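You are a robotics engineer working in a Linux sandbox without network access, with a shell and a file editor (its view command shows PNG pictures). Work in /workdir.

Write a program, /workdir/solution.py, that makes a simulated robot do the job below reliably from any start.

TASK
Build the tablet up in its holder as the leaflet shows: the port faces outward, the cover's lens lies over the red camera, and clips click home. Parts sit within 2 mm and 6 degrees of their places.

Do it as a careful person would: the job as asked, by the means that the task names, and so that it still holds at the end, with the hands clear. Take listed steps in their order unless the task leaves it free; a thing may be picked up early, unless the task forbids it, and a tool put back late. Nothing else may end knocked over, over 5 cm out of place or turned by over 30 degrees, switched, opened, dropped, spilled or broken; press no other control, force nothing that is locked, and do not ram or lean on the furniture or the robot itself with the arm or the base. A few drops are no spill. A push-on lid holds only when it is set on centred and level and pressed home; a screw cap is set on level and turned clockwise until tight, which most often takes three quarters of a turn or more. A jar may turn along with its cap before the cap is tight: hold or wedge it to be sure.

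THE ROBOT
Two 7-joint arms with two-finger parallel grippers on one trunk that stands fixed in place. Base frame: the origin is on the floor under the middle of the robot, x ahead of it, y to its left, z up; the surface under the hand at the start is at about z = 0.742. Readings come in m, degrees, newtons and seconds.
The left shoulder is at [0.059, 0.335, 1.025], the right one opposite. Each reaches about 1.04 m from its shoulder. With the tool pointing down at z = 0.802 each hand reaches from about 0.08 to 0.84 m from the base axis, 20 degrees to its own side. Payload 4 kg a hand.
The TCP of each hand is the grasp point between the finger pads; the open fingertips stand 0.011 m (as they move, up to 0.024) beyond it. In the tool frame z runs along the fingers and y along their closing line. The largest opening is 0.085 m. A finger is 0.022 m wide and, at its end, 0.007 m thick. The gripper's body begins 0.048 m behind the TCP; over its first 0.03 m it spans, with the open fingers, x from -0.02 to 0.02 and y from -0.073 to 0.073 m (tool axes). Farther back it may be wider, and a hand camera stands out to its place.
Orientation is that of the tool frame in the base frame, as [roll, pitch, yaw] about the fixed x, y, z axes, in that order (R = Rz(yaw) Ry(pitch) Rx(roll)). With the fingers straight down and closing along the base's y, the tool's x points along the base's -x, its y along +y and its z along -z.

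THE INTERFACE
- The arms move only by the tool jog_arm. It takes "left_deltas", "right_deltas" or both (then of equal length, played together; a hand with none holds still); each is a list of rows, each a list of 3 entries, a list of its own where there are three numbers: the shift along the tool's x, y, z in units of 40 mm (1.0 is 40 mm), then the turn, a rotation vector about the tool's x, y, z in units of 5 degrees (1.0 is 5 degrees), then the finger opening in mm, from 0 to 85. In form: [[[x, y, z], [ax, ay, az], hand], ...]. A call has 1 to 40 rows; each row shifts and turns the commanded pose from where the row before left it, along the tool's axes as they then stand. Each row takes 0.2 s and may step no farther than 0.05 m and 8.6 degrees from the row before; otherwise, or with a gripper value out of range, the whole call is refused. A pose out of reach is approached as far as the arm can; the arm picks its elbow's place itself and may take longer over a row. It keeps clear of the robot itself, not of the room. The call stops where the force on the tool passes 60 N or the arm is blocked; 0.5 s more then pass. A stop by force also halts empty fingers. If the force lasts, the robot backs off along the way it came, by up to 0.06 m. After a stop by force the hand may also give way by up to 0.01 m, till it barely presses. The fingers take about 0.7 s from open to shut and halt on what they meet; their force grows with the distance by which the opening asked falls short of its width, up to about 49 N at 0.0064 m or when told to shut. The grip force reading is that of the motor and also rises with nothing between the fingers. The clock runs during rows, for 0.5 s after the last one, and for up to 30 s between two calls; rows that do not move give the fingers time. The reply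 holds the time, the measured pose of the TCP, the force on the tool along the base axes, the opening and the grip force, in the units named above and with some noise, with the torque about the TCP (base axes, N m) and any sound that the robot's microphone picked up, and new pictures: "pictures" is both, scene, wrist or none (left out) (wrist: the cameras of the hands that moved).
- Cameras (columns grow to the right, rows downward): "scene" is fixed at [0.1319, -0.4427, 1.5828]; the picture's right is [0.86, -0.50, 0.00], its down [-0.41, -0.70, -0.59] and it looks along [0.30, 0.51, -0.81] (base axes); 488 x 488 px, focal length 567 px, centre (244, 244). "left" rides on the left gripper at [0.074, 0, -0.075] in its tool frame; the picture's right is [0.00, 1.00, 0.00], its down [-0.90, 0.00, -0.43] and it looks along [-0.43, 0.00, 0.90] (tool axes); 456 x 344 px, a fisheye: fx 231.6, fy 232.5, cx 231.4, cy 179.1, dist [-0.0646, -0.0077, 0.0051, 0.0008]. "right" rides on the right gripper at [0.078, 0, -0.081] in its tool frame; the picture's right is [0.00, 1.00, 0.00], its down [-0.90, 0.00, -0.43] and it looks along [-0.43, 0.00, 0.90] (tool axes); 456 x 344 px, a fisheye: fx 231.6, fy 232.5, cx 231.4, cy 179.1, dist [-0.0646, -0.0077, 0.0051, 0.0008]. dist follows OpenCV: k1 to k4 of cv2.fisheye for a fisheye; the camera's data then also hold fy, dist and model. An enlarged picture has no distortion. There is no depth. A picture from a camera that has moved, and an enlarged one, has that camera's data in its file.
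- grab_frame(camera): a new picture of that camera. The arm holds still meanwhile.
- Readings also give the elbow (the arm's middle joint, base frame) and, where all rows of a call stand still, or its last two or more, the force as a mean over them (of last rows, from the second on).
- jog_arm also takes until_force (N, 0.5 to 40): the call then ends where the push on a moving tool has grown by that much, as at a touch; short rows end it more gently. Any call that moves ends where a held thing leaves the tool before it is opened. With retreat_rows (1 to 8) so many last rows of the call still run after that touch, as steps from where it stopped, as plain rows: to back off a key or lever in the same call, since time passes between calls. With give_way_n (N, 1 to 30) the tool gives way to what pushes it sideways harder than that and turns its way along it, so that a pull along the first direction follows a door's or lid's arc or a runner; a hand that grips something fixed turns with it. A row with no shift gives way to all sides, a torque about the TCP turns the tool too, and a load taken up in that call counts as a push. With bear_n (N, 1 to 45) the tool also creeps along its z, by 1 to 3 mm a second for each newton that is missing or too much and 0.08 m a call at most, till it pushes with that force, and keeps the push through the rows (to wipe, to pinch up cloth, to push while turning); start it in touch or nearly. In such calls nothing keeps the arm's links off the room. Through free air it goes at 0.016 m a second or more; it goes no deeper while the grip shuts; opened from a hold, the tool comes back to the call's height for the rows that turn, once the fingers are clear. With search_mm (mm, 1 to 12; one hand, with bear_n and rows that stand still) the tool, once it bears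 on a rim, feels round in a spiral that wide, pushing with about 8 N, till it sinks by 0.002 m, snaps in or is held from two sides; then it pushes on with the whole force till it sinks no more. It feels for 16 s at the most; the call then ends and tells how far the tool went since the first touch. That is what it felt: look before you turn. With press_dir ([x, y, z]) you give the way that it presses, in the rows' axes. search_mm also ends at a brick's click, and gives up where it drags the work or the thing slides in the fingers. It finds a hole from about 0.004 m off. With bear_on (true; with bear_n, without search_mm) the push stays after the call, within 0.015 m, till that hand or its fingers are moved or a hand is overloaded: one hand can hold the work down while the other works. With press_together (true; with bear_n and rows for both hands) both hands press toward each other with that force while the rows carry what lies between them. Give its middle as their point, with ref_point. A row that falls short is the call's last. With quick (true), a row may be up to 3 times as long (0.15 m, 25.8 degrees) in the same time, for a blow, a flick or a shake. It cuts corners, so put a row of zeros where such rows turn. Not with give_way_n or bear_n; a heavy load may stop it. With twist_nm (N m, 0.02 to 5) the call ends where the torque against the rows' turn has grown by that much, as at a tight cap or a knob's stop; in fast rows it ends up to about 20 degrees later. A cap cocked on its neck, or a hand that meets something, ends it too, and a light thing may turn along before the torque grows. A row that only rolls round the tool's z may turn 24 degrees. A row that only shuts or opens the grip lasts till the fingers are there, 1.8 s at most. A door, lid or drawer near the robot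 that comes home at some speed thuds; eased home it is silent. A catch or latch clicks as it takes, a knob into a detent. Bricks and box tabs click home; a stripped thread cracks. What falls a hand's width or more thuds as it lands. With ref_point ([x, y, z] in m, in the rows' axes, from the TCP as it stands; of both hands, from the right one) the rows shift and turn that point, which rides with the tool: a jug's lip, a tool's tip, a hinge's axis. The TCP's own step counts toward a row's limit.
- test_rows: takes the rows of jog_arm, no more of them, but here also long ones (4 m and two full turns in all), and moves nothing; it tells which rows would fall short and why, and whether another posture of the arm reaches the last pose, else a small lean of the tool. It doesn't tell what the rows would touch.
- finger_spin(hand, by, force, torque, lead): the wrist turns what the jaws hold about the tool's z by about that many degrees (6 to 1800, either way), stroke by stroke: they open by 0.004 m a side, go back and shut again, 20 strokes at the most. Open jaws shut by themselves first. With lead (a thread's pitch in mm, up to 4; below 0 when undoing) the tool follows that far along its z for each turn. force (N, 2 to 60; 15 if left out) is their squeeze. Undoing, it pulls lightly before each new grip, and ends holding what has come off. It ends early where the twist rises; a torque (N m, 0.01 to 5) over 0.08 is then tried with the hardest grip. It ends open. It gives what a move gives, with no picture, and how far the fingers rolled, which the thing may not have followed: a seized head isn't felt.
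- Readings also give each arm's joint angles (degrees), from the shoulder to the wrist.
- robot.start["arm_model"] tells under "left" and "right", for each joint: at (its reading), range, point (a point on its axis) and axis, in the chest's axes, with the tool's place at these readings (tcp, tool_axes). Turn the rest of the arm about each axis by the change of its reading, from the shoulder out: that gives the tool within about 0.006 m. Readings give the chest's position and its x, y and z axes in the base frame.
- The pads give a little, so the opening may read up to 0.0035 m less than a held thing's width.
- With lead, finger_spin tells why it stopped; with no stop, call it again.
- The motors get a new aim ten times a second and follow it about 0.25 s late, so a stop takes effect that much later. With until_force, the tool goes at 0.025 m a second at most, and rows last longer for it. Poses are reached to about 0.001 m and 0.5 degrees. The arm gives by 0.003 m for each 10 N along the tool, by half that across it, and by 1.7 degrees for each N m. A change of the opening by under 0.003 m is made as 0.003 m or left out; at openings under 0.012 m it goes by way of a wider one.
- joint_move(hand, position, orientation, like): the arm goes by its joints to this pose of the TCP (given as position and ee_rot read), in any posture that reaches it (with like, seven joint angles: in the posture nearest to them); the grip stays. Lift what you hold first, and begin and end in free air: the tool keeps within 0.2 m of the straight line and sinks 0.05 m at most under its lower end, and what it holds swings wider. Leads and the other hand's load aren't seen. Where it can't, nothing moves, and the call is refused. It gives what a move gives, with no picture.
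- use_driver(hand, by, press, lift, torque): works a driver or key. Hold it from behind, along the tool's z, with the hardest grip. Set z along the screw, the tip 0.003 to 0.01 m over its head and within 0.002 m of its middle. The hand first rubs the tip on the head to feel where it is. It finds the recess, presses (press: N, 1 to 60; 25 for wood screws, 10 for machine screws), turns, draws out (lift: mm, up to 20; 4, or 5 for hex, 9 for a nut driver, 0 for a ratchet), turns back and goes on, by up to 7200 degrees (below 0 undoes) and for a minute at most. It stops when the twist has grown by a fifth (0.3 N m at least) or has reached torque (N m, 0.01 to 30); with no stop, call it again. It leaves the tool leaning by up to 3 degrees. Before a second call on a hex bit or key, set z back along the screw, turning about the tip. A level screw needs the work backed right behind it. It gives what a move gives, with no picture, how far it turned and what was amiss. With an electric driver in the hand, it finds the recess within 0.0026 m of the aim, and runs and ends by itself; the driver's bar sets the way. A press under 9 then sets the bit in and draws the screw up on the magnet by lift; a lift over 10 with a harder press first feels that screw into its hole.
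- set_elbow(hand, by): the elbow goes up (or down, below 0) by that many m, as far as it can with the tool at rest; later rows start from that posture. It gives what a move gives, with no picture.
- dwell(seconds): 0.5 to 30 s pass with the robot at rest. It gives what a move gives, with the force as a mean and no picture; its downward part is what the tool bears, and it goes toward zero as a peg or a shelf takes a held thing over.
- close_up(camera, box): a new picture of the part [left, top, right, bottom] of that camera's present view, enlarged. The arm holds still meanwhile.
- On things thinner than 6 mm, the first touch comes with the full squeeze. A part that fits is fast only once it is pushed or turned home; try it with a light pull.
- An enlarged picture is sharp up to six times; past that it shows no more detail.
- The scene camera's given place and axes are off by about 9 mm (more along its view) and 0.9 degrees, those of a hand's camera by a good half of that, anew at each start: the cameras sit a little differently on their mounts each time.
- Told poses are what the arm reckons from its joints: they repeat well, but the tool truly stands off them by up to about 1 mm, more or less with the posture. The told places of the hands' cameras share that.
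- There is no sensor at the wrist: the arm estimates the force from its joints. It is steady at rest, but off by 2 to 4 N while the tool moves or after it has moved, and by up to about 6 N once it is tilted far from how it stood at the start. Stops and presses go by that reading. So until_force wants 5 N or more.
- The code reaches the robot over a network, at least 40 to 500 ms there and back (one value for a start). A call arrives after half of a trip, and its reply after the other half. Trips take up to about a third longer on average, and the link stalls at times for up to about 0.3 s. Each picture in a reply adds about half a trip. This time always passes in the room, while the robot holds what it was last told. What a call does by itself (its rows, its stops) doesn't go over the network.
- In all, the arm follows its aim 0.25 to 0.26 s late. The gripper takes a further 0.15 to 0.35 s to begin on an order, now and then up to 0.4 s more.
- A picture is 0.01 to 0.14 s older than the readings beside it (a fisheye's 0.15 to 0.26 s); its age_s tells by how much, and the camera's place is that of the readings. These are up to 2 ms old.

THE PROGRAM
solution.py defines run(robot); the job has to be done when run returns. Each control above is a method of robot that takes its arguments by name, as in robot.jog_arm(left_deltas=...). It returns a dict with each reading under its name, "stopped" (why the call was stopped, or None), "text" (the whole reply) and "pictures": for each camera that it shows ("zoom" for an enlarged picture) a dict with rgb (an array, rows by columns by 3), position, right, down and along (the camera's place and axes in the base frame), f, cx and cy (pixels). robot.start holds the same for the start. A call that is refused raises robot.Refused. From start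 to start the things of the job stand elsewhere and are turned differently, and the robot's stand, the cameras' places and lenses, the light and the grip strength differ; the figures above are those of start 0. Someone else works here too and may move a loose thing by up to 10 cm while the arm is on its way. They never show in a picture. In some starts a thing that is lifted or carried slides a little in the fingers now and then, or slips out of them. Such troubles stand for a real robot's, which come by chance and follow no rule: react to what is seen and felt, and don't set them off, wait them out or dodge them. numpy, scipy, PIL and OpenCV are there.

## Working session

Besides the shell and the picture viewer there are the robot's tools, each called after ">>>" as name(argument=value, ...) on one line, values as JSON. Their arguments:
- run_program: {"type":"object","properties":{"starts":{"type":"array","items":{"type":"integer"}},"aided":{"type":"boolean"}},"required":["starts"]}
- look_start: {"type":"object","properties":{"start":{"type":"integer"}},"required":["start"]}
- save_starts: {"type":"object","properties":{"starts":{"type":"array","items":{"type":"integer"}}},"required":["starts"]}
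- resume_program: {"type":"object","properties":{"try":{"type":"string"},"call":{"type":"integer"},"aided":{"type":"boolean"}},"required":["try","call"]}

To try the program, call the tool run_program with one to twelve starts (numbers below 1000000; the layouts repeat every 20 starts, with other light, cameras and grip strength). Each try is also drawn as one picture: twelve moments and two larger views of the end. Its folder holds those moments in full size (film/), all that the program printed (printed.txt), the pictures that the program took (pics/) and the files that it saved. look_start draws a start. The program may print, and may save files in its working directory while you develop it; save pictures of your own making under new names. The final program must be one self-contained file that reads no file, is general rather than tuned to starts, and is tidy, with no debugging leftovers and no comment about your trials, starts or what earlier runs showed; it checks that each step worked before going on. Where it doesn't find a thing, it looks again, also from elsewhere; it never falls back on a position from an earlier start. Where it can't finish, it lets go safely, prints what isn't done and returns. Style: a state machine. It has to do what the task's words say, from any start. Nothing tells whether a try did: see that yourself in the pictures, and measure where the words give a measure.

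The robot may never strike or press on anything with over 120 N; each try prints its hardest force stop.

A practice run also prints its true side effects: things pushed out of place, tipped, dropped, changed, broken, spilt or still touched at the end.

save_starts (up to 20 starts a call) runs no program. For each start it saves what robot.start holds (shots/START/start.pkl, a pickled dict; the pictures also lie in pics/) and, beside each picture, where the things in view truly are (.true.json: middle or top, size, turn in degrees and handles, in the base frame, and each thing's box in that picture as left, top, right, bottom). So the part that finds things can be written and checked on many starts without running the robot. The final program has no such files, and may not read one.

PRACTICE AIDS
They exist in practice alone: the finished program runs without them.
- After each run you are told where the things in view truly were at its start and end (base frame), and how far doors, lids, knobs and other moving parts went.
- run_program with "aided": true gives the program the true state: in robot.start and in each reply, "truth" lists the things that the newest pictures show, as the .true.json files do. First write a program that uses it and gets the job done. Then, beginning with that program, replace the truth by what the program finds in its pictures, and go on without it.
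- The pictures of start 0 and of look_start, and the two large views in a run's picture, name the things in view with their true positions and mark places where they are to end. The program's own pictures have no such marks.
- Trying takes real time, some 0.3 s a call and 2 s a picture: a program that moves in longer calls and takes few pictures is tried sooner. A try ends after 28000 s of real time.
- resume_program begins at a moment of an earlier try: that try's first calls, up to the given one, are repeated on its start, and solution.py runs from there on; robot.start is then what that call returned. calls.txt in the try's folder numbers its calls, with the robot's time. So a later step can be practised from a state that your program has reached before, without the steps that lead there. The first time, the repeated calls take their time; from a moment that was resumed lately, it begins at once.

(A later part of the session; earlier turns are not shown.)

```bash
cd /workdir && sed -n 1,340p src/g_job.py
```

```text
# ------------------------------------------------------------------- the job

SURVEY_TILES = [[(365, 100), (615, 100), (615, 300), (365, 300)],
                [(340, 30), (590, 70), (640, 230), (590, 400), (340, 400), (340, 220)]]
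HOVER = 26.0              # over a grip, for the last look
HARDEST_PUSH = 51.0       # N
GIVE = 0.3                # of the arm, mm for each N
SLACK = 2.0               # a dragging finger goes so far before the part follows
SWINGS = [(60, -30), (25, -25)]      # the hand's pitches that roll a part from its back to its side, and on
CREDIT = {0: 2.0, 1: 0.75, 2: 1.0}   # by the rolls that a lie needs: plain blocks match more easily
MAX_SETBACKS = 12         # for each part
MAX_SURVEYS = 3           # for each part


class State(Enum):
    SET_UP = auto()
    CHOOSE = auto()
    SURVEY = auto()
    FIND = auto()
    RUMMAGE = auto()
    APPROACH = auto()
    PICK = auto()
    CARRY = auto()
    SEAT = auto()
    SET_ASIDE = auto()
    ROLL = auto()
    NUDGE = auto()
    SHOVE = auto()
    CHECK = auto()
    PRESS = auto()
    INSPECT = auto()
    RECOVER = auto()
    RELOCATE = auto()
    FINISH = auto()
    DONE = auto()


class Job:
    """The state machine: each state is the method of that name, which returns the next state."""

    def __init__(self, robot):
        self.arms = [Arm(robot, 'left'), Arm(robot, 'right')]
        self.bench, self.views, self.known_leads = Bench(), [], {}
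        self.done, self.built = [], assembly([])
        self.shaken, self.inspections = [], 0      # `shaken` are parts that have left their places again
        self.begin(PARTS[0])

    def begin(self, part):
        self.part = part                        # or a stand-in for it
        self.lies = [part, *stand_ins(part)]
        self.at, self.picture = None, None      # where the part was last seen, and in what
        self.grip, self.held = None, None       # `held` is the part's frame in the hand's
        self.leads, self.failed_grips, self.slides = [], [], []
        self.barren = []                        # places that looked like the part but were felt to be empty
        self.setbacks, self.surveys, self.detours, self.refusals = 0, 0, 0, 0
        self.aim_off = np.zeros(2)              # makes up for a near miss, along the base's axes
        self.sunk, self.pressed, self.cramped, self.tablet_lost = False, False, False, False
        self.listen()

    def step(self, state):
        return getattr(self, state.name.lower())()

    def after_setback(self, state, reason):
        print(f'{self.part.name}, {state.name.lower()}: {reason}')
        self.setbacks += 1
        self.cramped = isinstance(reason, Shortfall)
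        if state is State.FINISH:
            return State.DONE
        if self.setbacks > MAX_SETBACKS + 2:
            return State.FINISH
        return State.RECOVER if self.views else State.SET_UP

    # What the states share.

    @property
    def mat_level(self):
        return self.arm.tablet[2, 3] - FLOOR_RISE

    @property
    def scene(self):
        return [(self.built, self.arm.tablet)]

    @property
    def clicked(self):
        return any(arm.clicked for arm in self.arms)

    def listen(self):
        """Forgets the clicks that were heard so far."""
        for arm in self.arms:
            arm.clicked = False

    def use(self, arm):
        """Gets the other arm out of the way."""
        for other in self.arms:
            if other is not arm:
                other.park()
        self.arm = arm
        return arm

    def arm_nearest(self, at):
        return min(self.arms, key=lambda arm: apart(at, pose(*arm.shoulder)))

    def middle(self, at):
        return apply(at, (0, 0, self.part.model.face / 2))

    def resting(self, at):
        """That frame, level and let down on to the mat or the tablet."""
        under = highest(self.scene, apply(at, self.part.model.footprint(0, 4)))
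        return pose(*at[:2, 3], np.median(np.maximum(under, self.mat_level)), yaw_of(at))

    def best_grip(self, at, arms):
        def cost(grip):
            points = apply(grip.hand, pads(grip.width + 5, grip.width + 3))
            clutter = self.bench.clutter(points) if self.part.lowest < 0 else 0
            return (grip.cost + 6 * clutter + 0.2 * (grip.arm is not self.arm) + 3 * self.detours * (not grip.direct)
                    + sum(5 * failed.covers(points) - min(grip.bite, 3) for failed in self.failed_grips))

        return min(possible_grips(self.part, at, arms, self.built), key=cost, default=None)

    def ruled_out(self, at):
        """Whether that place holds the part's twin, or was felt to be empty."""
        twins = [self.arm.tablet @ part.slot for part in self.done if part.model is self.lies[0].model]
        return any(apart(at, other) < 5 for other in twins + self.barren)

    def gather_leads(self, views):
        """Places in these pictures that look like the part, the likeliest first."""
        model, found, leads = self.part.model, [], []
        for picture, middle, half in views:
            found += scan(picture, model, middle, half + model.radius / 2, count=3)
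        anywhere = self.at is not None or self.surveys > 0
        for score, at in sorted(found, key=lambda f: -f[0]):
            off_tablet = highest(self.scene, at[None, :3, 3])[0] < self.mat_level
            fresh = not self.ruled_out(at) and all(apart(at, other) > 8 for other in leads)
            if score > 0.07 and fresh and (anywhere or off_tablet):
                leads.append(at)
        return [self.resting(at) for at in leads]

    def examine(self, lead, yaw, leniency=0.0):
        """Looks down on a place; tells whether the part is there, and notes just where."""
        model, arm = self.part.model, self.arm
        half, middle = model.radius + 16, self.middle(lead)
        view = arm.overlook(middle, max(165, 2.1 * half), yaw)
        if view is None:
            return False
        arm.travel(view, CRUISE, opening=85)
        self.picture = picture = arm.look(middle, half)
        self.bench.note(picture, middle, half)
        rises = (0, 6) if model.radius > 30 else (0,)
        found = [scan(picture, model, along_ray(picture, lead, rise)[:3, 3], half, finer=1.5)[0] for rise in rises]
        score, at = pinpoint(picture, model, max(found, key=lambda f: f[0])[1], (-3, 0, 3) if rises[1:] else rises)
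        rivals = (CREDIT[lie.rolls] * scan(picture, lie.model, at[:3, 3], model.radius + 4, finer=1.5)[0][0]
                  for lie in self.lies if lie is not self.part)
        if score < 0.22 or self.ruled_out(at) or CREDIT[self.part.rolls] * score < max(rivals, default=0):
            return False
        seen, support = fit_freely([picture], model, at, self.scene)
        needed = self.part.proof - leniency
        if support < needed and model.radius < 30:
            (seen, support), needed = fit_leaning(picture, model, at, self.scene, self.mat_level), 0.8
        if support >= needed:
            self.at = seen
        return support >= needed

    def follow(self, lead):
        """Examines a lead with the arm that would take the part from there."""
        grip = self.best_grip(lead, self.arms)
        arm = self.use(grip.arm if grip else self.arm_nearest(lead))
        return self.examine(lead, yaw_of(grip.hand) if grip else 45 * arm.sign, leniency=0.04 * self.surveys)

    def tablet_in(self, picture, others):
        """The tablet's frame as that picture has it, so that the camera's errors cancel."""
        at, support = fit([picture], self.built, self.arm.tablet, (1, 1, 0.1, 0.05, 0.05, 0.2), others)
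        self.tablet_lost = support < 0.3
        return self.arm.tablet if self.tablet_lost else at

    def socket_in(self, picture, tablet, others):
        """The part's place in that picture; one on a loose host goes by the host."""
        host = next((part for part in self.done if part.model is self.part.host), None)
        if host is not None:
            rest = assembly([part for part in self.done if part is not host])
            at, support = fit([picture], host.model, tablet @ host.slot, (0.8, 0.8, 0.1, 0.05, 0.05, 0.4),
                              [(rest, tablet), *others])
            if support > 0.5:
                tablet = at @ inverse(host.slot)
        return tablet @ self.part.slot

    def follow_tablet(self, seen, share):
        """Moves both arms' notion of the tablet by that share towards where it was seen."""
        shift = inverse(self.arm.tablet) @ seen
        for arm in self.arms:
            arm.tablet = arm.tablet @ pose(*(share * shift[:2, 3]), 0, share * yaw_of(shift))

    def in_place(self, part, at, tablet):
        error = inverse(tablet @ part.slot) @ at
        return apart(error, pose()) < 1.6 and (part.model is MOTOR or abs(wrap(yaw_of(error), part.model.period)) < 4.5)

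    def seated(self):
        """Whether the last look from above showed the part in its place."""
        if apart(self.at, self.arm.tablet @ self.part.slot) > 5:
            return False
        tablet = self.tablet_in(self.picture, [(self.part.model, self.at)])
        self.follow_tablet(tablet, 0.4)
        return self.in_place(self.part, self.at, tablet)

    def carry_height(self):
        """The height of the TCP that takes the held part just over everything, and higher off the mat."""
        tablet = self.arm.tablet
        clear = max(self.mat_level + COVER.height + 8, tablet[2, 3] + self.built.height + 8)
        if abs(self.arm.at[1, 3] - tablet[1, 3]) > 330:
            clear += 25
        lowest = apply(self.arm.at @ self.held, self.part.model.corners)[:, 2].min()
        return self.arm.at[2, 3] + clear - lowest

    def still_held(self):
        if not self.arm.holds(self.grip.width):
            raise Setback('it slipped out of the fingers')

    def let_go(self, height=0.0):
        """Opens the fingers, with the TCP at least that high, and lifts them off."""
        arm = self.arm
        if arm.at[2, 3] < height - 0.3:
            arm.move(lifted(arm.aim, height - arm.aim[2, 3]))
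        self.at, self.held = arm.at @ self.held, None
        arm.move(lifted(arm.aim, arm.at[2, 3] - arm.aim[2, 3]), opening=release(self.grip.width), rest=4)
        arm.rise(arm.at[2, 3] + 30, 10)

    def accept(self):
        self.done.append(self.part)
        self.built = assembly(self.done)
        return State.CHOOSE

    def touch(self, point, yaw):
        """Lets shut fingers, square to yaw, down on to a point; gives how far above it they rest, or None."""
        for arm in sorted(self.arms, key=lambda a: a is not self.arm):
            poses = [pose(*point[:2], point[2] + tip_depth(0), yaw + turn) for turn in range(0, 360, 90)]
            top = min(filter(arm.reaches, poses), key=lambda at: abs(arm.wind(at) - arm.wind(arm.at)), default=None)
            if top is not None:
                self.use(arm).travel(lifted(top, 7), top[2, 3] + 25, opening=0)
                felt = arm.feel(lifted(top, -6))
                return None if felt is None else felt - top[2, 3]
        raise Setback('no arm reaches it')

    def crowding(self, points, level):
        """How much there is at these points that rises over that level."""
        return np.mean(highest(self.scene, points) > level + 0.5) + self.bench.clutter(points)

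    def open_ground(self, step, hindrance=lambda way: 0):
        """A direction in which the part can slide into the open and that was not tried yet, and where it ends."""
        model, at = self.part.model, self.at
        underside, around = apply(at, model.footprint(-0.5, 2)), model.footprint(13, 2)
        places = []
        for angle in range(0, 360, step):
            way = apply(pose(yaw=yaw_of(at) + angle), (1, 0, 0))
            cost = hindrance(way) + sum(max(0.0, way @ earlier) ** 2 for earlier in self.slides)
            for distance in range(4, 33, 4):
                shift = pose(*(distance * way))
                if headroom(self.scene, shift, underside) > max(1.0, headroom(self.scene, np.eye(4), underside)):
                    break
                place = self.resting(shift @ at)
                crowded = self.crowding(apply(place, around), place[2, 3])
                snagged = sum(grip.covers(apply(shift, underside)) for grip in self.failed_grips)
                places.append((cost + crowded + snagged + 0.002 * distance, way, shift @ levelled(at)))
        if not places:
            raise Setback('it is hemmed in')
        _, way, goal = min(places, key=lambda place: place[0])
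        self.slides.append(way)
        return way, goal

    def seek_at(self, at):
        """Ends a detour that has left the part there."""
        self.at, self.failed_grips, self.pressed = at, [], False
        self.leads.insert(0, self.resting(at))
        self.detours += 1
        return State.FIND if self.setbacks + self.detours <= MAX_SETBACKS else State.FINISH

    # The states.

    def set_up(self):
        guess = None
        self.arm.park()
        for arm in self.arms:
            self.use(arm)
            calibrate(arm, spot_tablet(arm) if guess is None else guess)
            guess = arm.tablet
        self.take_views(SURVEY_TILES[0], 8)
        return State.CHOOSE

    def take_views(self, tiles, yaw):
        views = []
        for arm in sorted(self.arms, key=lambda a: a is not self.arm):
            self.use(arm)
            for x, y in tiles:
                middle = np.array([x, y * arm.sign, self.mat_level])
                arm.travel(arm.nearest(arm.viewpoint(middle, 310, yaw * arm.sign, 8)), CRUISE, opening=85)
                views.append((arm.look(middle, 140), middle, 150))
                self.bench.note(*views[-1])
        self.views, self.known_leads = views, {}

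    def choose(self):
        todo = [part for part in PARTS if part not in self.done]
        if not todo:
            return State.FINISH
        if todo[0].model is COVER and self.part is not todo[0] and self.inspections < 3:
            return State.INSPECT
        self.begin(todo[0])
        if self.part in self.shaken:
            self.at = self.arm.tablet @ self.part.slot
            self.leads = [self.at]
            return State.FIND
        if self.part.model not in self.known_leads:
            self.known_leads[self.part.model] = self.gather_leads(self.views)[:3]
        self.leads = self.known_leads[self.part.model]
        return State.FIND

    def survey(self):
        """Looks over the whole table again, each time from other places."""
        self.surveys += 1
        if self.surveys == MAX_SURVEYS:
            self.barren = []
        if self.surveys > MAX_SURVEYS:
            print(f'{self.part.name}: not found')
            return State.FINISH
        self.take_views(SURVEY_TILES[self.surveys % 2], 8 + 25 * self.surveys)
        self.leads = self.known_leads[self.part.model] = self.gather_leads(self.views)[:5]
        return State.FIND

    def find(self):
        """Follows the leads; where the first one fails, it looks round it before going on."""
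        self.part, looked_round = self.lies[0], False
        while self.leads:
            lead = self.leads.pop(0)
            if self.follow(lead):
                if self.part.model is SHIELD and self.refusals > 1:      # it looks the same upside down
                    self.part, self.refusals = self.lies[1], 0
                    return State.APPROACH
                return State.PRESS if not self.pressed and self.seated() else State.APPROACH
            view = self.arm.overlook(lead[:3, 3], 300, yaw_of(self.arm.at))
            if view is not None and not looked_round:
```

```bash
cd /workdir && sed -n 340,670p src/g_job.py
```

```text
            if view is not None and not looked_round:
                looked_round, half = True, 110 + self.part.model.radius
                self.arm.travel(view, CRUISE)
                self.leads[:0] = self.gather_leads([(self.arm.look(lead[:3, 3], half), lead[:3, 3], half)])[:2]
        return State.RUMMAGE if self.surveys else State.SURVEY

    def rummage(self):
        """Looks whether the part has tumbled on to its back or its side."""
        last_seen = [] if self.at is None else [self.resting(self.at)]
        for self.part in self.lies[1:]:
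            leads = self.gather_leads(self.views)
            near = [lead for lead in leads if last_seen and apart(lead, last_seen[0]) < 90]
            if any(map(self.follow, near[:2] + last_seen + leads[:2])):
                return State.APPROACH
        self.part = self.lies[0]
        return State.SURVEY

    def approach(self):
        """Hovers over the grip; the view from there, with the one from above, gives height and tilt."""
        model, pictures = self.part.model, [self.picture]
        for _ in range(3):
            grip = self.best_grip(self.at, self.arms)
            if grip is None or len(self.failed_grips) > 2:
                return State.NUDGE if highest(self.scene, self.at[None, :3, 3])[0] > self.mat_level else State.SHOVE
            if self.grip and len(pictures) > 1 and grip.arm is self.arm and self.arm.miss(lifted(grip.hand, HOVER)) < 12:
                break
            self.grip, arm = grip, self.use(grip.arm)
            arm.travel(lifted(grip.hand, HOVER), CRUISE - 30, opening=grip.width + SPREAD)
            pictures[1:] = [arm.look(self.middle(self.at), model.radius + 8)]
            rays = [unit(picture.eye - self.at[:3, 3]) for picture in pictures]
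            alike = rays[0] @ rays[1] > np.cos(np.radians(18)) and model.radius < 30
            at, support = fit_freely(pictures[1:] if alike else pictures, model, self.at, self.scene)
            if support < self.part.proof - 0.2:
                raise Setback('it is no longer where it was seen')
            corners = apply(at, model.corners)[:, 2]
            if corners.min() < self.mat_level - 4.5:
                raise Setback('the two views of it disagree')
            self.at = at if np.ptp(corners) > 2.2 + model.radius / 40 else levelled(at)
        self.grip = grip
        return State.PICK

    def pick(self):
        """Feels for the ground beside the part, closes at the planned height and lifts."""
        grip, arm = self.grip, self.use(self.grip.arm)
        self.failed_grips.append(grip)
        hand, source = grip.hand, grip.source
        if arm.miss(lifted(hand, HOVER)) > 1.5:
            arm.travel(lifted(hand, HOVER), CRUISE - 30, opening=grip.width + SPREAD)
        if arm.move(lifted(hand, HOVER - 2), lifted(hand, grip.bite + 4), step=5, until_force=8):
            raise Setback('a finger met something on the way down')
        shorter = tip_depth(grip.width) - tip_depth(grip.width + SPREAD)
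        felt = arm.feel(lifted(hand, -(grip.room + shorter + 6 if grip.room < 4.5 else 0)))
        if felt is not None:
            error = felt + shorter + grip.room - hand[2, 3]
            on_ground = apply(arm.at, pads(arm.width, arm.width))[:, 2].min() < self.mat_level + 0.8
            if error < (1.8 if on_ground else 1.2):
                hand, source = lifted(hand, error), lifted(source, error)
            elif error - grip.room < grip.bite - 0.5:
                hand = lifted(hand, max(0.0, error - grip.room + 0.3))
            else:
                raise Setback('a finger met something beside it')
        if self.part.thin and grip.room < 0.5:
            arm.move(lifted(hand, -1.5))
        else:
            arm.sink(hand)
        arm.move(opening=grip.width - (2 if self.part.thin else 5), rest=5)
        self.held = inverse(arm.at) @ source
        if not arm.holds(grip.width):
            self.let_go()
            raise Setback('the fingers did not close on it')
        arm.rise(self.carry_height(), 8)
        self.still_held()
        self.failed_grips.pop()
        self.pressed, self.barren = False, []
        self.listen()
        self.bench.vacate(self.part.model, source)
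        return State.CARRY if grip.direct else State.SET_ASIDE

    def carry(self):
        arm = self.arm
        hover = arm.tablet @ lifted(self.part.slot, 12) @ inverse(self.held)
        arm.travel(hover, self.carry_height())
        self.still_held()
        return State.SEAT

    def sight_held(self):
        """Measures how the part lies in the fingers, and gives its place from the same picture."""
        arm, model = self.arm, self.part.model
        picture = arm.look(self.middle(arm.at @ self.held), model.radius + 22)
        expected = picture.hand @ self.held
        at, support = fit([picture], model, expected, (1.5, 1.5, model.radius / 60, 0.7, 0.7, 2), self.scene)
        if support < 0.65:
            shift = pinpoint(picture, model, levelled(expected))[1] @ inverse(levelled(expected))
            slid, better = fit_freely([picture], model, shift @ expected, self.scene)
            if better > support + 0.15:
                at, support = slid, better
        if support < self.part.proof - 0.2:
            raise Setback('it does not lie right in the fingers')
        self.held = inverse(picture.hand) @ at
        return self.socket_in(picture, self.tablet_in(picture, [(model, at)]), [(model, at)])

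    def seat(self):
        """Lines the part up with its place and lowers it till it rests, or till the fingers do."""
        arm, part = self.arm, self.part
        for attempt in range(3):
            goal = pose(*self.aim_off) @ self.sight_held() @ inverse(self.held)
            clear, near = (clearance_needed(part, self.built, self.held, self.grip.width, margin) + 0.5
                           for margin in (0.3, 2.0))
            rests = max(clear, part.clip)
            if rests > max(part.drop, part.clip) + 2.5 or not arm.reaches(goal):
                raise Setback('it cannot be set in as it is held')
            arm.move(lifted(goal, 9), lifted(goal, max(rests + 3, 7.5 * (part.model is BOARD))), step=3, rest=1)
            lowest = lifted(goal, clear if clear > part.clip + 1.5 else -6)
            if arm.feel(lowest) is None and arm.holds(self.grip.width):
                arm.sink(lifted(lowest, 0.3))
            self.still_held()
            gap = arm.at[2, 3] - goal[2, 3]
            on_fingers = abs(gap - near) < 1 and near < part.clip + 2.8 and part.clip
            if self.clicked or on_fingers or gap < rests + (0.9 if attempt < 2 else 4):
                self.sunk = self.clicked or gap < 1.1 and not part.clip
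                self.let_go(0.0 if self.clicked else goal[2, 3] + (near if on_fingers else clear))
                return State.CHECK
            arm.move(lifted(goal, max(9, gap + 4)), rest=3)
        raise Setback('it did not come to rest in its place')

    def set_aside(self):
        """Puts the part down on bare mat, where it can be taken anew or be rolled over."""
        arm, part, tablet = self.arm, self.part, self.arm.tablet
        part_at, area = arm.at @ self.held, part.model.footprint(28 if part.rolls else 14, 4)
        lowest = apply(part_at, part.model.corners)[:, 2].min()
        turns = [90 * arm.sign - yaw_of(arm.at)] if part.rolls else range(0, 360, 45)
        moves = [pose(x, y, self.mat_level, turn) @ pose(*-part_at[:2, 3], -lowest)
                 for x in np.arange(310, tablet[0, 3] + 1, 15) for y in range(-240, 241, 15) for turn in turns]

        def cost(move):
            return (self.bench.clutter(apply(move @ part_at, area)) + abs(wrap(yaw_of(move))) / 30000
                    + apart(move @ part_at, pose(tablet[0, 3] - 140, tablet[1, 3] / 2)) / 4000)

        def handy(move):
            if part.rolls:
                return all(arm.reaches(pitched(levelled(move @ arm.at), pitch)) for pitch in SWINGS[0])
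            return any(g.direct for g in possible_grips(part, self.resting(move @ part_at), self.arms, self.built))

        moves = [move for move in sorted(moves, key=cost) if arm.reaches(move @ arm.at)]
        goal = next(filter(handy, moves[:24]), moves[0]) @ arm.at
        arm.travel(lifted(goal, 8), self.carry_height())
        self.still_held()
        arm.feel(lifted(goal, -8))
        self.let_go()
        return State.ROLL if part.rolls else self.seek_at(self.at)

    def roll(self):
        """Brings a tumbled part back on to its feet: the hand takes it leaning one way and swings to the other."""
        arm, width, height = self.arm, self.grip.width, self.part.top
        spot = pose(*self.at[:2, 3], self.mat_level, yaw_of(arm.at))
        across = np.ptp(apply(inverse(spot) @ self.at, self.part.model.corners)[:, 0])
        inset = 7.5 if self.lies[0].model is MOTOR else 9      # the pads have to reach the middle of a disc
        for start, end in SWINGS[-self.part.rolls:]:
            edge = spot @ pose(-across / 2)
            hand = on_corners(edge @ pose(inset, 0, 0.6), start, width)
            down = pose(*(spot[:3, 0] * (across + height) / 2)) @ pitched(edge, end - start) @ inverse(edge) @ hand
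            arm.travel(lifted(hand, height + 12), 0, opening=width + SPREAD)
            arm.move(hand, step=4, rest=1)
            arm.move(opening=width - 5, rest=5)
            if not arm.holds(width):
                raise Setback('the fingers did not close on it')
            arm.move(lifted(hand, 20), lifted(down, 20), lifted(down, FINGER_HALF - inset), step=5, rest=2)
            arm.move(opening=width + SPREAD, rest=4)
            arm.rise(arm.at[2, 3] + across + 12, 10)
            across, height = height, across
        return self.seek_at(spot)

    def nudge(self):
        """Slides a part that cannot be gripped over the tablet by its top: into its place, or into the open."""
        part, start = self.part, levelled(self.at)
        error = inverse(start) @ self.arm.tablet @ part.slot
        turn = wrap(yaw_of(error), part.model.period)
        if apart(error, pose()) < 6 and abs(turn) < 10 and self.detours % 3 < 2 and not part.rolls:
            goal = start @ pose(*error[:2, 3] * (1 + SLACK / (apart(error, pose()) + 0.1)), 0, turn)
        else:
            _, goal = self.open_ground(30)
        proud = self.touch(apply(self.at, (0, 0, part.top)), yaw_of(start))
        if proud is None or proud < -0.75 * part.top:
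            self.barren.append(self.at)
            self.failed_grips = []
            raise Setback('it is not felt where it was seen')
        arm = self.arm
        arm.move(goal @ inverse(start) @ arm.aim, step=1.5, rest=3, bear_n=8)
        arm.rise(arm.at[2, 3] + 30, 10)
        self.bench.vacate(part.model, start)
        return self.seek_at(goal)

    def shove(self):
        """Pushes a part that cannot be gripped over the mat, from a side where the shut fingers find room."""
        start, fingerprint = levelled(self.at), lattice(*[np.linspace(-12, 12, 13)] * 2).reshape(-1, 3)
        corners = apply(self.at, self.part.model.corners)

        def stands(way):
            behind = ((start[:3, 3] - corners) @ way).max() + FINGER_HALF + 2
            spots = [pose(*start[:2, 3], self.mat_level, np.degrees(np.arctan2(way[1], way[0]))) @ pose(-behind, aside)
                     for aside in (0, -7, 7)]
            return [(3 * self.crowding(apply(spot, fingerprint), self.mat_level), spot) for spot in spots]

        way, goal = self.open_ground(90, lambda way: min(cost for cost, _ in stands(way)))
        _, spot = min(stands(way), key=lambda stand: stand[0])
        proud, arm = self.touch(spot[:3, 3], yaw_of(spot)), self.arm
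        if proud is not None and proud > corners[:, 2].min() + self.part.rim - self.mat_level - 1.5:
            raise Setback('the fingers found no room beside it')
        low = lifted(arm.aim, arm.at[2, 3] - arm.aim[2, 3] + 0.8)
        arm.move(low)
        arm.move(pose(*(way * (apart(goal, start) + 4))) @ low, step=4, until_force=8)
        arm.move(pose(*(-3 * way)) @ arm.aim)
        arm.rise(arm.at[2, 3] + 30, 10)
        self.bench.vacate(self.part.model, start)
        return self.seek_at(goal)

    def check(self):
        """Looks from above whether the part lies in its place; if not, it is taken again."""
        if not self.examine(self.arm.tablet @ self.part.slot, yaw_of(self.arm.at), leniency=0.15):
            raise Setback('it is not seen in its place')
        if not self.seated():
            miss = self.at[:2, 3] - (self.arm.tablet @ self.part.slot)[:2, 3]
            self.aim_off = (self.aim_off - miss) / 2 * (np.linalg.norm(miss) < 4)
            raise Setback('it lies off its place')
        return self.accept() if self.sunk else State.PRESS

    def press(self):
        """Feels with shut fingers that the part lies flat; a clip is pushed till it clicks."""
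        part = self.part
        top, yaw = apply(self.arm.tablet @ part.slot, (0, 0, part.top)), yaw_of(self.arm.tablet)
        self.pressed = True
        proud, arm = self.touch(top, yaw), self.arm
        home = part.clip / 2 if part.clip else 0.8
        if proud is not None and (part.clip or proud > home) and proud < part.clip + 3:
            for force in (15, 30, 45) if part.clip else (10,):
                if not self.clicked:
                    arm.move(rest=6, bear_n=force)
            if part.clip and not self.clicked:
                arm.move(lifted(arm.aim, -HARDEST_PUSH * GIVE), step=0.6, rest=3)
            if not self.clicked:
                proud = self.touch(top, yaw)
        arm.rise(arm.at[2, 3] + 35)
        if proud is None or proud < -1.5:
            self.barren.append(self.at)
            raise Setback('it is not felt in its place')
        if proud > home and not self.clicked:
            self.refusals += 1
            raise Setback('it did not go home')
        return self.accept()

    def inspect(self):
        """Before the cover hides them, sees that all parts are still in their places."""
        self.inspections += 1
        arm = self.use(self.arm_nearest(self.arm.tablet))
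        pictures = {}
        for x in (-70, 0, 70):
            middle = apply(arm.tablet, (x, 0, 0))
            arm.travel(arm.overlook(middle, 190, 45 * arm.sign), CRUISE, opening=85)
            picture = arm.look(middle, 85)
            pictures[x] = picture, self.tablet_in(picture, [])
        self.shaken = []
        for part in self.done:
            picture, tablet = pictures[min(pictures, key=lambda x: abs(x - part.place[0]))]
            rest = assembly([other for other in self.done if other is not part])
            at, support = fit([picture], part.model, tablet @ part.slot, (1.5, 1.5, 0.1, 1, 1, 3), [(rest, tablet)])
            if support < 0.4 or not self.in_place(part, at, tablet):
                print(f'{part.name}: no longer seen in its place')
                self.shaken.append(part)
        self.done = [part for part in self.done if part not in self.shaken]
        self.built = assembly(self.done)
        self.begin(next(part for part in PARTS if part not in self.done))
        return State.CHOOSE

    def recover(self):
        """Gets the hand free and empty, and takes up the trail of the part again."""
        arm = self.arm
        if self.held is not None and not arm.holds(self.grip.width):
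            self.at, self.held = arm.at @ self.held, None
        arm.rise(CRUISE - 30 if self.held is None else self.carry_height(), 8)
        if self.cramped:
            arm.park(unwind=True)
        if self.held is not None:
            return State.SET_ASIDE
        if self.at is not None:
            self.leads.insert(0, self.resting(self.at))
        if self.setbacks > MAX_SETBACKS:
            return State.FINISH
        return State.RELOCATE if self.tablet_lost or self.setbacks % 3 == 0 else State.FIND

    def relocate(self):
        """Sees whether the tablet itself has moved."""
        self.tablet_lost = False
        arm = self.use(self.arm_nearest(self.arm.tablet))
        middle = arm.tablet[:3, 3]
        arm.travel(arm.overlook(middle, 330, 45 * arm.sign), CRUISE, opening=85)
        picture = arm.look(middle, 220)
        _, rough = Plan(picture, arm.tablet, 220, 0.5).search(self.built, range(-30, 31, 2))[0]
        at, support = fit([picture], self.built, rough, (3, 3, 0.1, 0.05, 0.05, 2), reaches=WIDE)
        if support > 0.45 and (apart(at, arm.tablet) > 1.5 or abs(yaw_of(inverse(arm.tablet) @ at)) > 1):
            self.follow_tablet(at, 1.0)
        return State.FIND

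    def finish(self):
        """Lets down whatever is still held and takes the hands away."""
        arm = self.arm
        if self.held is not None:
            arm.feel(lifted(arm.aim, self.mat_level - 8 - (arm.at @ self.held)[2, 3]))
            self.let_go()
        for arm in self.arms:
            arm.park()
        return State.DONE


def run(robot):
    job, state = Job(robot), State.SET_UP
    while state is not State.DONE:
        try:
            state = job.step(state)
        except (Setback, robot.Refused) as reason:
            state = job.after_setback(state, reason)
    missing = [part.name for part in PARTS if part not in job.done]
    print('Not done: ' + ', '.join(missing) if missing else 'The tablet is built.')
```

```bash
cd /workdir && cat w/ed.py w/devtools.py w/faults.py w/mkresume.py w/s.sh w/p.sh w/t54.py; ls runs | tail -30
```

```text
def sub(f,a,b,cnt=1):
    f='/workdir/src/'+f if not f.startswith('/') else f
    s=open(f).read(); assert a in s,(f,a); open(f,'w').write(s.replace(a,b,cnt))
def between(f,a,b,new):
    f='/workdir/src/'+f if not f.startswith('/') else f
    s=open(f).read(); i=s.index(a); j=s.index(b,i+1) if b else len(s); open(f,'w').write(s[:i]+new+s[j:])


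import pickle, time
np.set_printoptions(suppress=True,precision=2,linewidth=170)
import builtins,re
DEVLOG=open('dev.txt','w')
def print(*a):
    builtins.print(*a,file=DEVLOG,flush=True)
    if re.match(r'Not done|The tablet',str(a[0])): builtins.print(*a)
class Rec:
    def __init__(s,robot):
        s.r=robot; s.start=robot.start; s.Refused=robot.Refused; s.n=0; s.t=0
    def __getattr__(s,name):
        f=getattr(s.r,name)
        def g(**kw):
            r=s.last=f(**kw); s.n+=1; s.t=r.get('time',s.t)
            for l in r['text'].split('\n'):
                if 'out of reach' in l: print('   [%d] %s'%(s.n,l[:250]))
                if l.startswith('heard'): print('   [%d] %s'%(s.n,l[:200]), r.get('heard'))
            if r.get('stopped') and 'as much as was asked' not in r['stopped']: print('   [%d] STOP %s'%(s.n,r['stopped'][:200]))
            return r
        return g
SHOTS=[]; PICS={}; JOB=[]; DEPTH=[0]; WINDS=[]
def NAME(m):
    n=next((k for k,v in globals().items() if v is m),None)
    return n or getattr(m,'label',None) or [PARTS.index(p) for p in getattr(m,'parts',[])]
_stand_ins=stand_ins
def stand_ins(part):
    out=_stand_ins(part)
    for s in out: s.model.label='%s/%d'%(NAME(part.model),s.rolls)
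    return out
_assembly=assembly
def assembly(parts):
    m=_assembly(parts); m.parts=list(parts); return m
def pic_id(pic):
    if not hasattr(pic,'id'):
        pic.id=len(PICS)
        PICS[pic.id]=dict(data={k:v for k,v in pic.data.items() if k!='rgb'},png=cv2.imencode('.png',pic.data['rgb'][...,::-1])[1],camera=pic.camera,gain=pic.gain,hand=getattr(pic,'hand',None),width=getattr(pic,'width',None))
    return pic.id
def shot(tag,pics,model,at,others=(),start=None):
    SHOTS.append(dict(tag=tag,pics=[pic_id(p) for p in pics],at=at,start=start,model=NAME(model),others=[(NAME(m),a) for m,a in others]))
    return len(SHOTS)-1
_look=Arm.look
def look(self,point,half):
    p=_look(self,point,half); p.width=self.width; pic_id(p); return p
Arm.look=look
_read=Arm.read
def read(self,reply):
    _read(self,reply)
    if hasattr(self,'shoulder'): WINDS.append((self.sign,self.wind(self.at),tilt_of(self.at),*self.at[:3,3],*reply[self.side+'_joint angles']))
Arm.read=read
_feel=Arm.feel
def feel(self,goal):
    r=_feel(self,goal); print('     feel',r and round(r,1),'tips %.1f'%(self.at[2,3]-tip_depth(self.width)),'rel',(inverse(pose(*goal[:3,3]))@self.at)[:3,3],self.reply[self.side+'_wrist_force']); return r
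Arm.feel=feel
_move=Arm.move
def move(self,*g,**k):
    r=_move(self,*g,**k)
    if 'bear_n' in k: print('     bear',k['bear_n'],'z %.1f'%self.at[2,3],self.reply[self.side+'_wrist_force'])
    elif 'opening' in k and k.get('rest',0)>3: print('     fingers %.1f -> %.1f, %.0f N'%(k['opening'],self.width,self.squeeze),self.reply[self.side+'_wrist_force'])
    return r
Arm.move=move
def logged(name):
    f=globals()[name]
    def g(pictures,model,start,*a,**k):
        DEPTH[0]+=1
        try: at,q=f(pictures,model,start,*a,**k)
        finally: DEPTH[0]-=1
        if not DEPTH[0]:
            others=k.get('others',(a[1] if len(a)>1 else ()) if name=='fit' else a[0])
            i=shot(JOB[0].state_name+' '+JOB[0].part.name,pictures,model,at,others,start); n=NAME(model)
            print('     #%d %s %s q=%.2f'%(i,name,n if isinstance(n,str) else 'built',q),at[:3,3],'yaw %.1f tilt %.1f'%(yaw_of(at),tilt_of(at)),'d',untwist(inverse(start)@at))
        return at,q
    globals()[name]=g
logged('fit'); logged('fit_freely')
_pinpoint=pinpoint
def pinpoint(*a):
    r=_pinpoint(*a); print('     pinpoint %.2f'%r[0]); return r
_inplace=Job.in_place
def in_place(self,part,at,tablet):
    print('     offset',part.name,untwist(inverse(tablet@part.slot)@at)); return _inplace(self,part,at,tablet)
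Job.in_place=in_place
_gather=Job.gather_leads
def gather(self,views):
    r=_gather(self,views); print('     leads',[(*a[:3,3].round().tolist(),round(yaw_of(a))) for a in r[:5]]); return r
Job.gather_leads=gather
_step=Job.step
def step(self,state):
    JOB[:]=[self]; self.state_name=state.name; R=self.arms[0].robot
    print('%s %s [call %d, %.0f s, cpu %.0f]'%(state.name,self.part.name,R.n,R.t,time.process_time()))
    if state is State.PICK:
        g=self.grip; print('     grip',g.arm.side,'hand',g.hand[:3,3],'yaw %.0f'%yaw_of(g.hand),'rel',untwist(inverse(g.source)@g.hand),'w %.1f room %.1f bite %.1f'%(g.width,g.room,g.bite),g.direct,'cost %.2f'%g.cost,'expo %.0f'%g.arm.exposure(g.hand))
    r=_step(self,state)
    if state is State.SET_UP:
        for a in self.arms: print(a.side,a.tablet[:3,3],yaw_of(a.tablet),untwist(a.mount),a.gain)
    return r
Job.step=step
_run=run
def run(robot):
    try: _run(Rec(robot))
    finally:
        j=JOB[0]
        pickle.dump(dict(shots=SHOTS,pics=PICS,winds=WINDS,busy=np.uint8(j.bench.busy*255),views=[(p.id,m,h) for p,m,h in j.views],cal={a.side:dict(mount=a.mount,gain=a.gain,tablet=a.tablet,camera=a.camera) for a in j.arms}),open('log.pkl','wb'))


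# dev only: the harness opens the fingers in mid-carry, to try the recovery
import random
FAULT={}; DROPS=[]
_mv=Arm.move
def mv(arm,*goals,**k):
    self=JOB[0] if JOB else None
    if self is None or self.state_name!='CARRY' or self.held is None or len(goals)<2: return _mv(arm,*goals,**k)
    n=FAULT.get(self.part.name,0)
    if n>=FAULTS.get(self.part.name,FAULTS['*']): return _mv(arm,*goals,**k)
    FAULT[self.part.name]=n+1
    poses=[arm.aim]
    for g in goals: poses+=arm.route(poses[-1],g,12)
    loc=[apply(inverse(arm.tablet),(p@self.held)[:3,3]) for p in poses]
    d=[max(abs(l[0])-112,abs(l[1])-72) for l in loc]
    near=[i for i,e in enumerate(d) if NEAR[0]<e<NEAR[1] and i>1] or [len(poses)-1]
    k=RNG.choice(near)
    _mv(arm,*poses[1:k+1:3],poses[k]); _mv(arm,poses[min(k+1,len(poses)-1)],opening=min(85,self.grip.width+6),step=4)
    at=arm.at@self.held; self.at,self.held=at,None
    print('FAULT part in tablet',apply(inverse(arm.tablet),at[:3,3]))
    arm.rise(CRUISE-30,8); T=[]
    try:
        arm.travel(arm.overlook(at[:3,3],190,yaw_of(arm.at)),CRUISE,opening=85); i=arm.look(at[:3,3],70).id
        t=arm.robot.last.get('truth'); T=t['things'] if isinstance(t,dict) else t
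    except Setback: i=None
    name=TRUE_NAMES[NAME(self.part.model)]
    T=sorted([t for t in T if t['name']==name and not self.ruled_out(pose(*np.array(t['centre'])*1e3))],key=lambda t:np.linalg.norm(np.array(t['centre'][:2])*1e3-at[:2,3]))[:1]
    print('true, fault:',self.part.name,'pic',i,[(apply(inverse(arm.tablet),np.array(t['centre'])*1e3).round().tolist(),t['tilt']) for t in T])
    raise Setback('let fall by the harness')
Arm.move=mv
TRUE_NAMES={v:k for k,v in {'tablet speaker':'SPEAKER','antenna block':'ANTENNA','vibration motor':'MOTOR','charging port board':'PORT','large camera':'LARGE_CAMERA','small camera':'SMALL_CAMERA','tablet main board':'BOARD','tablet battery':'BATTERY','battery bridge':'BRIDGE','shield can':'SHIELD','card reader':'READER','modem module':'MODEM','tablet back cover':'COVER','tablet pen':'PEN'}.items()}
_setup=Job.set_up
def set_up(self):
    global RNG
    r=_setup(self); RNG=random.Random(int(self.arm.tablet[0,3]*1000)); return r
Job.set_up=set_up
_finish=Job.finish
SKIP=[]
def finish(self):
    self.part=self.lies[0]
    if self.part not in self.done and self.part.model is not BOARD and self.held is None:
        print('GAVE UP',self.part.name); SKIP.append(self.part)
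        PARTS.remove(self.part)
        return State.CHOOSE
    return _finish(self)
Job.finish=finish
PARTS_ALL=list(PARTS)
def NAME(m):
    n=next((k for k,v in globals().items() if v is m),None)
    return n or getattr(m,'label',None) or [PARTS_ALL.index(p) for p in getattr(m,'parts',[])]
FAULTS={'*':1,'cover':0}; NEAR=(-14,8); MAX_SURVEYS=2; MAX_SETBACKS=9
# mkresume.py RUN NDONE ARM x y z yaw -> w/resume.py
from lib import *
import sys,base64
L=Log(sys.argv[1]); k=int(L.dir.split('start')[-1])
st=pickle.load(open(f'/workdir/shots/{k%20}/start.pkl','rb'))
cal={}
for side in ('left','right'):
    d={a:(np.array(b).tolist() if not isinstance(b,str) else b) for a,b in st['pictures'][side].items() if a!='rgb'}
    cal[side]=dict(wide=d,**{a:np.array(b).tolist() for a,b in L.L['cal'][side].items()})
open('/workdir/w/resume.py','w').write(f'''
CAL={cal!r}
_init=Job.__init__
def init(self,robot):
    robot.start=dict(robot.start,pictures={{s:dict(CAL[s]['wide'],rgb=np.zeros((344,456,3),np.uint8)) for s in CAL}})
    _init(self,robot)
    for a in self.arms:
        for n in ('mount','gain','tablet','camera'): setattr(a,n,np.array(CAL[a.side][n]))
    self.arm=self.arms[{int(sys.argv[3]=='right')}]
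Job.__init__=init
def set_up(self):
    self.done=PARTS[:{sys.argv[2]}]; self.built=assembly(self.done)
    self.arm.rise(CRUISE)
    self.take_views(SURVEY_TILES[0],8)
    self.begin(PARTS[{sys.argv[2]}])
    lead={list(map(float,sys.argv[4:8]))}
    if not lead: return State.CHOOSE
    self.at=pose(*lead); self.leads=[self.resting(self.at)]
    return State.FIND
Job.set_up=set_up
''')
#!/bin/bash
# s.sh RUN: setbacks, stops, snaps
for d in /workdir/runs/$1*/; do echo "== $d"; grep -E "^[a-z].*(, [a-z_]+: |: no|: not)|STOP|out of reach|^Not done|^The tablet|SURVEY|NUDGE|^SHOVE|^ROLL|^true|GAVE UP|Traceback|Error|thud" $d/dev.txt | cut -c1-${2:-150} | uniq -c | head -${3:-40}; echo "snaps: $(grep -c 'heard: snap' $d/dev.txt)"; done
#!/bin/bash
# p.sh RUN [from-pattern] [lines] [before]: compact log
d=$(ls -d /workdir/runs/$1*/ | head -1); f=$d/dev.txt; [ -f $f ] || f=$d/printed.txt
if [ -n "$2" ]; then grep -B${4:-0} -A${3:-40} -m1 "$2" $f | grep -v "^     pinpoint 0.[4-9]" | sed -E 's/, cpu [0-9]+//; s/ +/ /g; s/\[ /[/g' | cut -c1-165; else cut -c1-175 $f; fi
from lib import *
import sys
cases=[('038_start10',163,[0,1,2,3,4,5,6,7,8,9,10,11],12),('038_start6',None,[0,2,3,4,5,6],7),('038_start3',None,[0,2,3,5,7,8,9,11],12)]
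for run,i,done,k in cases:
    L=Log(run); j=fake_job(L,done); j.begin(PARTS[k])
    if i is None: i=[n for n,s in enumerate(L.shots) if s['tag'].endswith(PARTS[k].name) and tilt_of(s['at'])>12][0]
    at=L.shots[i]['at']; print(run,i,at[:3,3],tilt_of(at))
    for p in (0,12.5,25):
        G=sorted(grips_at_pitch(j.part,at,j.arms,j.built,p),key=lambda g:g.cost)
        print(' pitch',p,len(G),[(g.width,round(g.bite,1),round(g.room,1),g.direct,round(tilt_of(g.hand)),round(g.cost,1)) for g in G[:2]])
028_start16
029_start1
029_start17
029_start18
029_start19
030_start17
031_start101
031_start104
031_start112
031_start117
031_start118
031_start119
032_start101
033_start104
034_start113
034_start114
034_start115
035_start201
035_start213
035_start214
035_start215
035_start216
036_start4
036_start9
037_start11
037_start2
037_start7
038_start10
038_start3
038_start6
```

```bash
cd /workdir && cat w/lib.py; diff <(cat w/src_bak034/*) <(cat src/*) | grep -c '^[<>]'
```

```text
import glob,json,pickle,time,os
for _f in sorted(glob.glob('/workdir/src/[a-z]_*.py')): exec(compile(open(_f).read(),_f,'exec'))
np.set_printoptions(suppress=True,precision=2,linewidth=160)
def load(f):
    j=json.load(open(f.replace('.png','.json')))
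    j={k:(np.array(v) if isinstance(v,list) else v) for k,v in j.items()}
    j['rgb']=cv2.imread(f)[...,::-1].copy(); j['name']=f.split('/')[-1][:3]
    return j
def zooms(run): return [load(f) for f in sorted(glob.glob(f'/workdir/runs/{run}*/pics/*zoom.png'))]
def save(f,im): cv2.imwrite(f,np.clip(im,0,255).astype(np.uint8)[...,::-1])
def overlay(pic,model,at,others=(),k=2,reach=0.5):
    e=Edges(pic,model,at,others); e.find(at,reach)
    im=cv2.resize(np.clip(pic.data['rgb']*1.3,0,255).astype(np.uint8),None,fx=k,fy=k,interpolation=cv2.INTER_CUBIC)
    if len(e.points):
      for p,er,w,t in zip(pic.project(apply(at,e.points)),e.errors(at),e.weight,e.trust):
        good=abs(er)<max(0.3,0.7/e.scale) and w>0.2*t
        cv2.circle(im,tuple(int(v) for v in ((p*k-0.5)*16)),14,(0,255,0) if good else (255,0,255),-1,cv2.LINE_AA,4)
    return im
def tile(ims,cols):
    H=max(i.shape[0] for i in ims);W=max(i.shape[1] for i in ims)
    M=np.zeros(((len(ims)+cols-1)//cols*H,cols*W,3),np.uint8)
    for k,i in enumerate(ims): M[k//cols*H:k//cols*H+i.shape[0],k%cols*W:k%cols*W+i.shape[1]]=np.clip(i,0,255)
    return M
def orthoview(pic,O,u0,u1,v0,v1,s,z=0,step=5):
    g=lattice(u0+(np.arange(int((u1-u0)*s))+.5)/s,v1-(np.arange(int((v1-v0)*s))+.5)/s,z)
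    m=np.float32(pic.project(apply(O,g))-0.5)
    im=np.clip(cv2.remap(pic.data['rgb'],m[...,0],m[...,1],cv2.INTER_CUBIC)*1.25,0,255).astype(np.uint8); o=im.copy()
    if not step: return im
    for u in np.arange(np.ceil(u0/step)*step,u1,step):
        x=int((u-u0)*s); cv2.line(o,(x,0),(x,im.shape[0]),(255,0,255),1)
        for a in (im,o): cv2.putText(a,'%g'%u,(x+2,10),0,0.35,(255,255,255),1)
    for v in np.arange(np.ceil(v0/step)*step,v1,step):
        y=int((v1-v)*s); cv2.line(o,(0,y),(im.shape[1],y),(255,0,255),1)
        for a in (im,o): cv2.putText(a,'%g'%v,(2,y-2),0,0.35,(255,255,255),1)
    return cv2.addWeighted(im,0.6,o,0.4,0)
def pics18():
    C=pickle.load(open('/workdir/w/cals.pkl','rb'))
    return {d['name']:Picture(d,C['18l' if int(d['name'])<120 else '18r'][0]) for d in zooms('005')}
NAMES={'tablet speaker':'SPEAKER','antenna block':'ANTENNA','vibration motor':'MOTOR','charging port board':'PORT','large camera':'LARGE_CAMERA','small camera':'SMALL_CAMERA','tablet main board':'BOARD','tablet battery':'BATTERY','battery bridge':'BRIDGE','shield can':'SHIELD','card reader':'READER','modem module':'MODEM','tablet back cover':'COVER','tablet pen':'PEN'}
def truth(k):
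    out={}
    for c in ('scene','left','right'):
        for t in json.load(open(f'/workdir/shots/{k%20}/pics/000_{c}.true.json'))['things']:
            if t['name'] in NAMES: out[(t['name'],tuple(t['centre']))]=t
    return [(NAMES[t['name']],pose(t['centre'][0]*1e3,t['centre'][1]*1e3,t['foot_top_z'][0]*1e3,t['yaw']),t['tilt']) for t in out.values()]
def colours(pic,model,at):
    g=lattice(np.arange(-model.size[0]/2,model.size[0]/2,0.4),np.arange(-model.size[1]/2,model.size[1]/2,0.4),model.face).reshape(-1,3)
    P=apply(at,g); idx,_,top=cast([(model,at)],pic.eye,P-pic.eye)
    px=pic.project(P); ok=pic.inside(px)&top&(idx>=0)
    col=np.concatenate([pic.sample(c[None])[0] for c in np.array_split(px,len(px)//30000+1)]); nm=np.array([s.colour for s in model.solids])[idx]
    return {n:np.median(col[ok&(nm==n)],0) for n in set(nm[ok])}
def shots(run):
    out=pickle.load(open(glob.glob(f'/workdir/runs/{run}*/shots.pkl')[0],'rb'))
    for i,s in enumerate(out):
        p=Picture(dict(s['data'],rgb=cv2.imdecode(s['png'],1)[...,::-1]),gain=s['gain']); p.camera=s['camera']; p.hand=s['hand']; p.width=s['width']
        if s['hand'] is not None: p.blockers=[(fingers(s['width']),s['hand'])]
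        s['pic']=p; s['m']=globals().get(s['model']); s['o']=[(globals()[n],a) for n,a in s['others'] if n in globals()]; s['i']=i
    return out
class Log:
    def __init__(s,run):
        s.dir=glob.glob(f'/workdir/runs/{run}*')[0]; s.L=pickle.load(open(s.dir+'/log.pkl','rb')); s.shots=s.L['shots']; s.cache={}
    def pic(s,i):
        if i not in s.cache:
            d=s.L['pics'][i]; p=Picture(dict(d['data'],rgb=cv2.imdecode(d['png'],1)[...,::-1]),gain=d['gain']); p.camera=d['camera']; p.hand=d['hand']; p.width=d['width']
            if d['hand'] is not None: p.blockers=[(fingers(d['width']),d['hand'])]
            s.cache[i]=p
        return s.cache[i]
    def model(s,n):
        if isinstance(n,str) and '/' in n: return next(s.model for p in PARTS if p.model is globals()[n[:-2]] for s in stand_ins(p) if s.rolls==int(n[-1]))
        if isinstance(n,str): return globals()[n]
        k=tuple(n)
        if k not in s.cache: s.cache[k]=assembly([PARTS[i] for i in n])
        return s.cache[k]
    def get(s,i):
        h=s.shots[i]; return [s.pic(k) for k in h['pics']],s.model(h['model']),h['at'],[(s.model(n),a) for n,a in h['others']]
def label(im,t):
    im=np.ascontiguousarray(im); cv2.putText(im,t,(4,16),0,0.55,(255,255,0),1,cv2.LINE_AA); return im
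def fake_job(L,done=()):
    k=int(L.dir.split('start')[-1]); st=pickle.load(open(f'/workdir/shots/{k%20}/start.pkl','rb'))
    class R: start=st
    j=Job(R)
    for a in j.arms:
        for n in ('mount','gain','tablet','camera'): setattr(a,n,L.L['cal'][a.side][n])
    j.done=[PARTS[i] for i in done]; j.built=assembly(j.done); j.bench.busy=np.float32(L.L['busy'])/255
    return j
266
```

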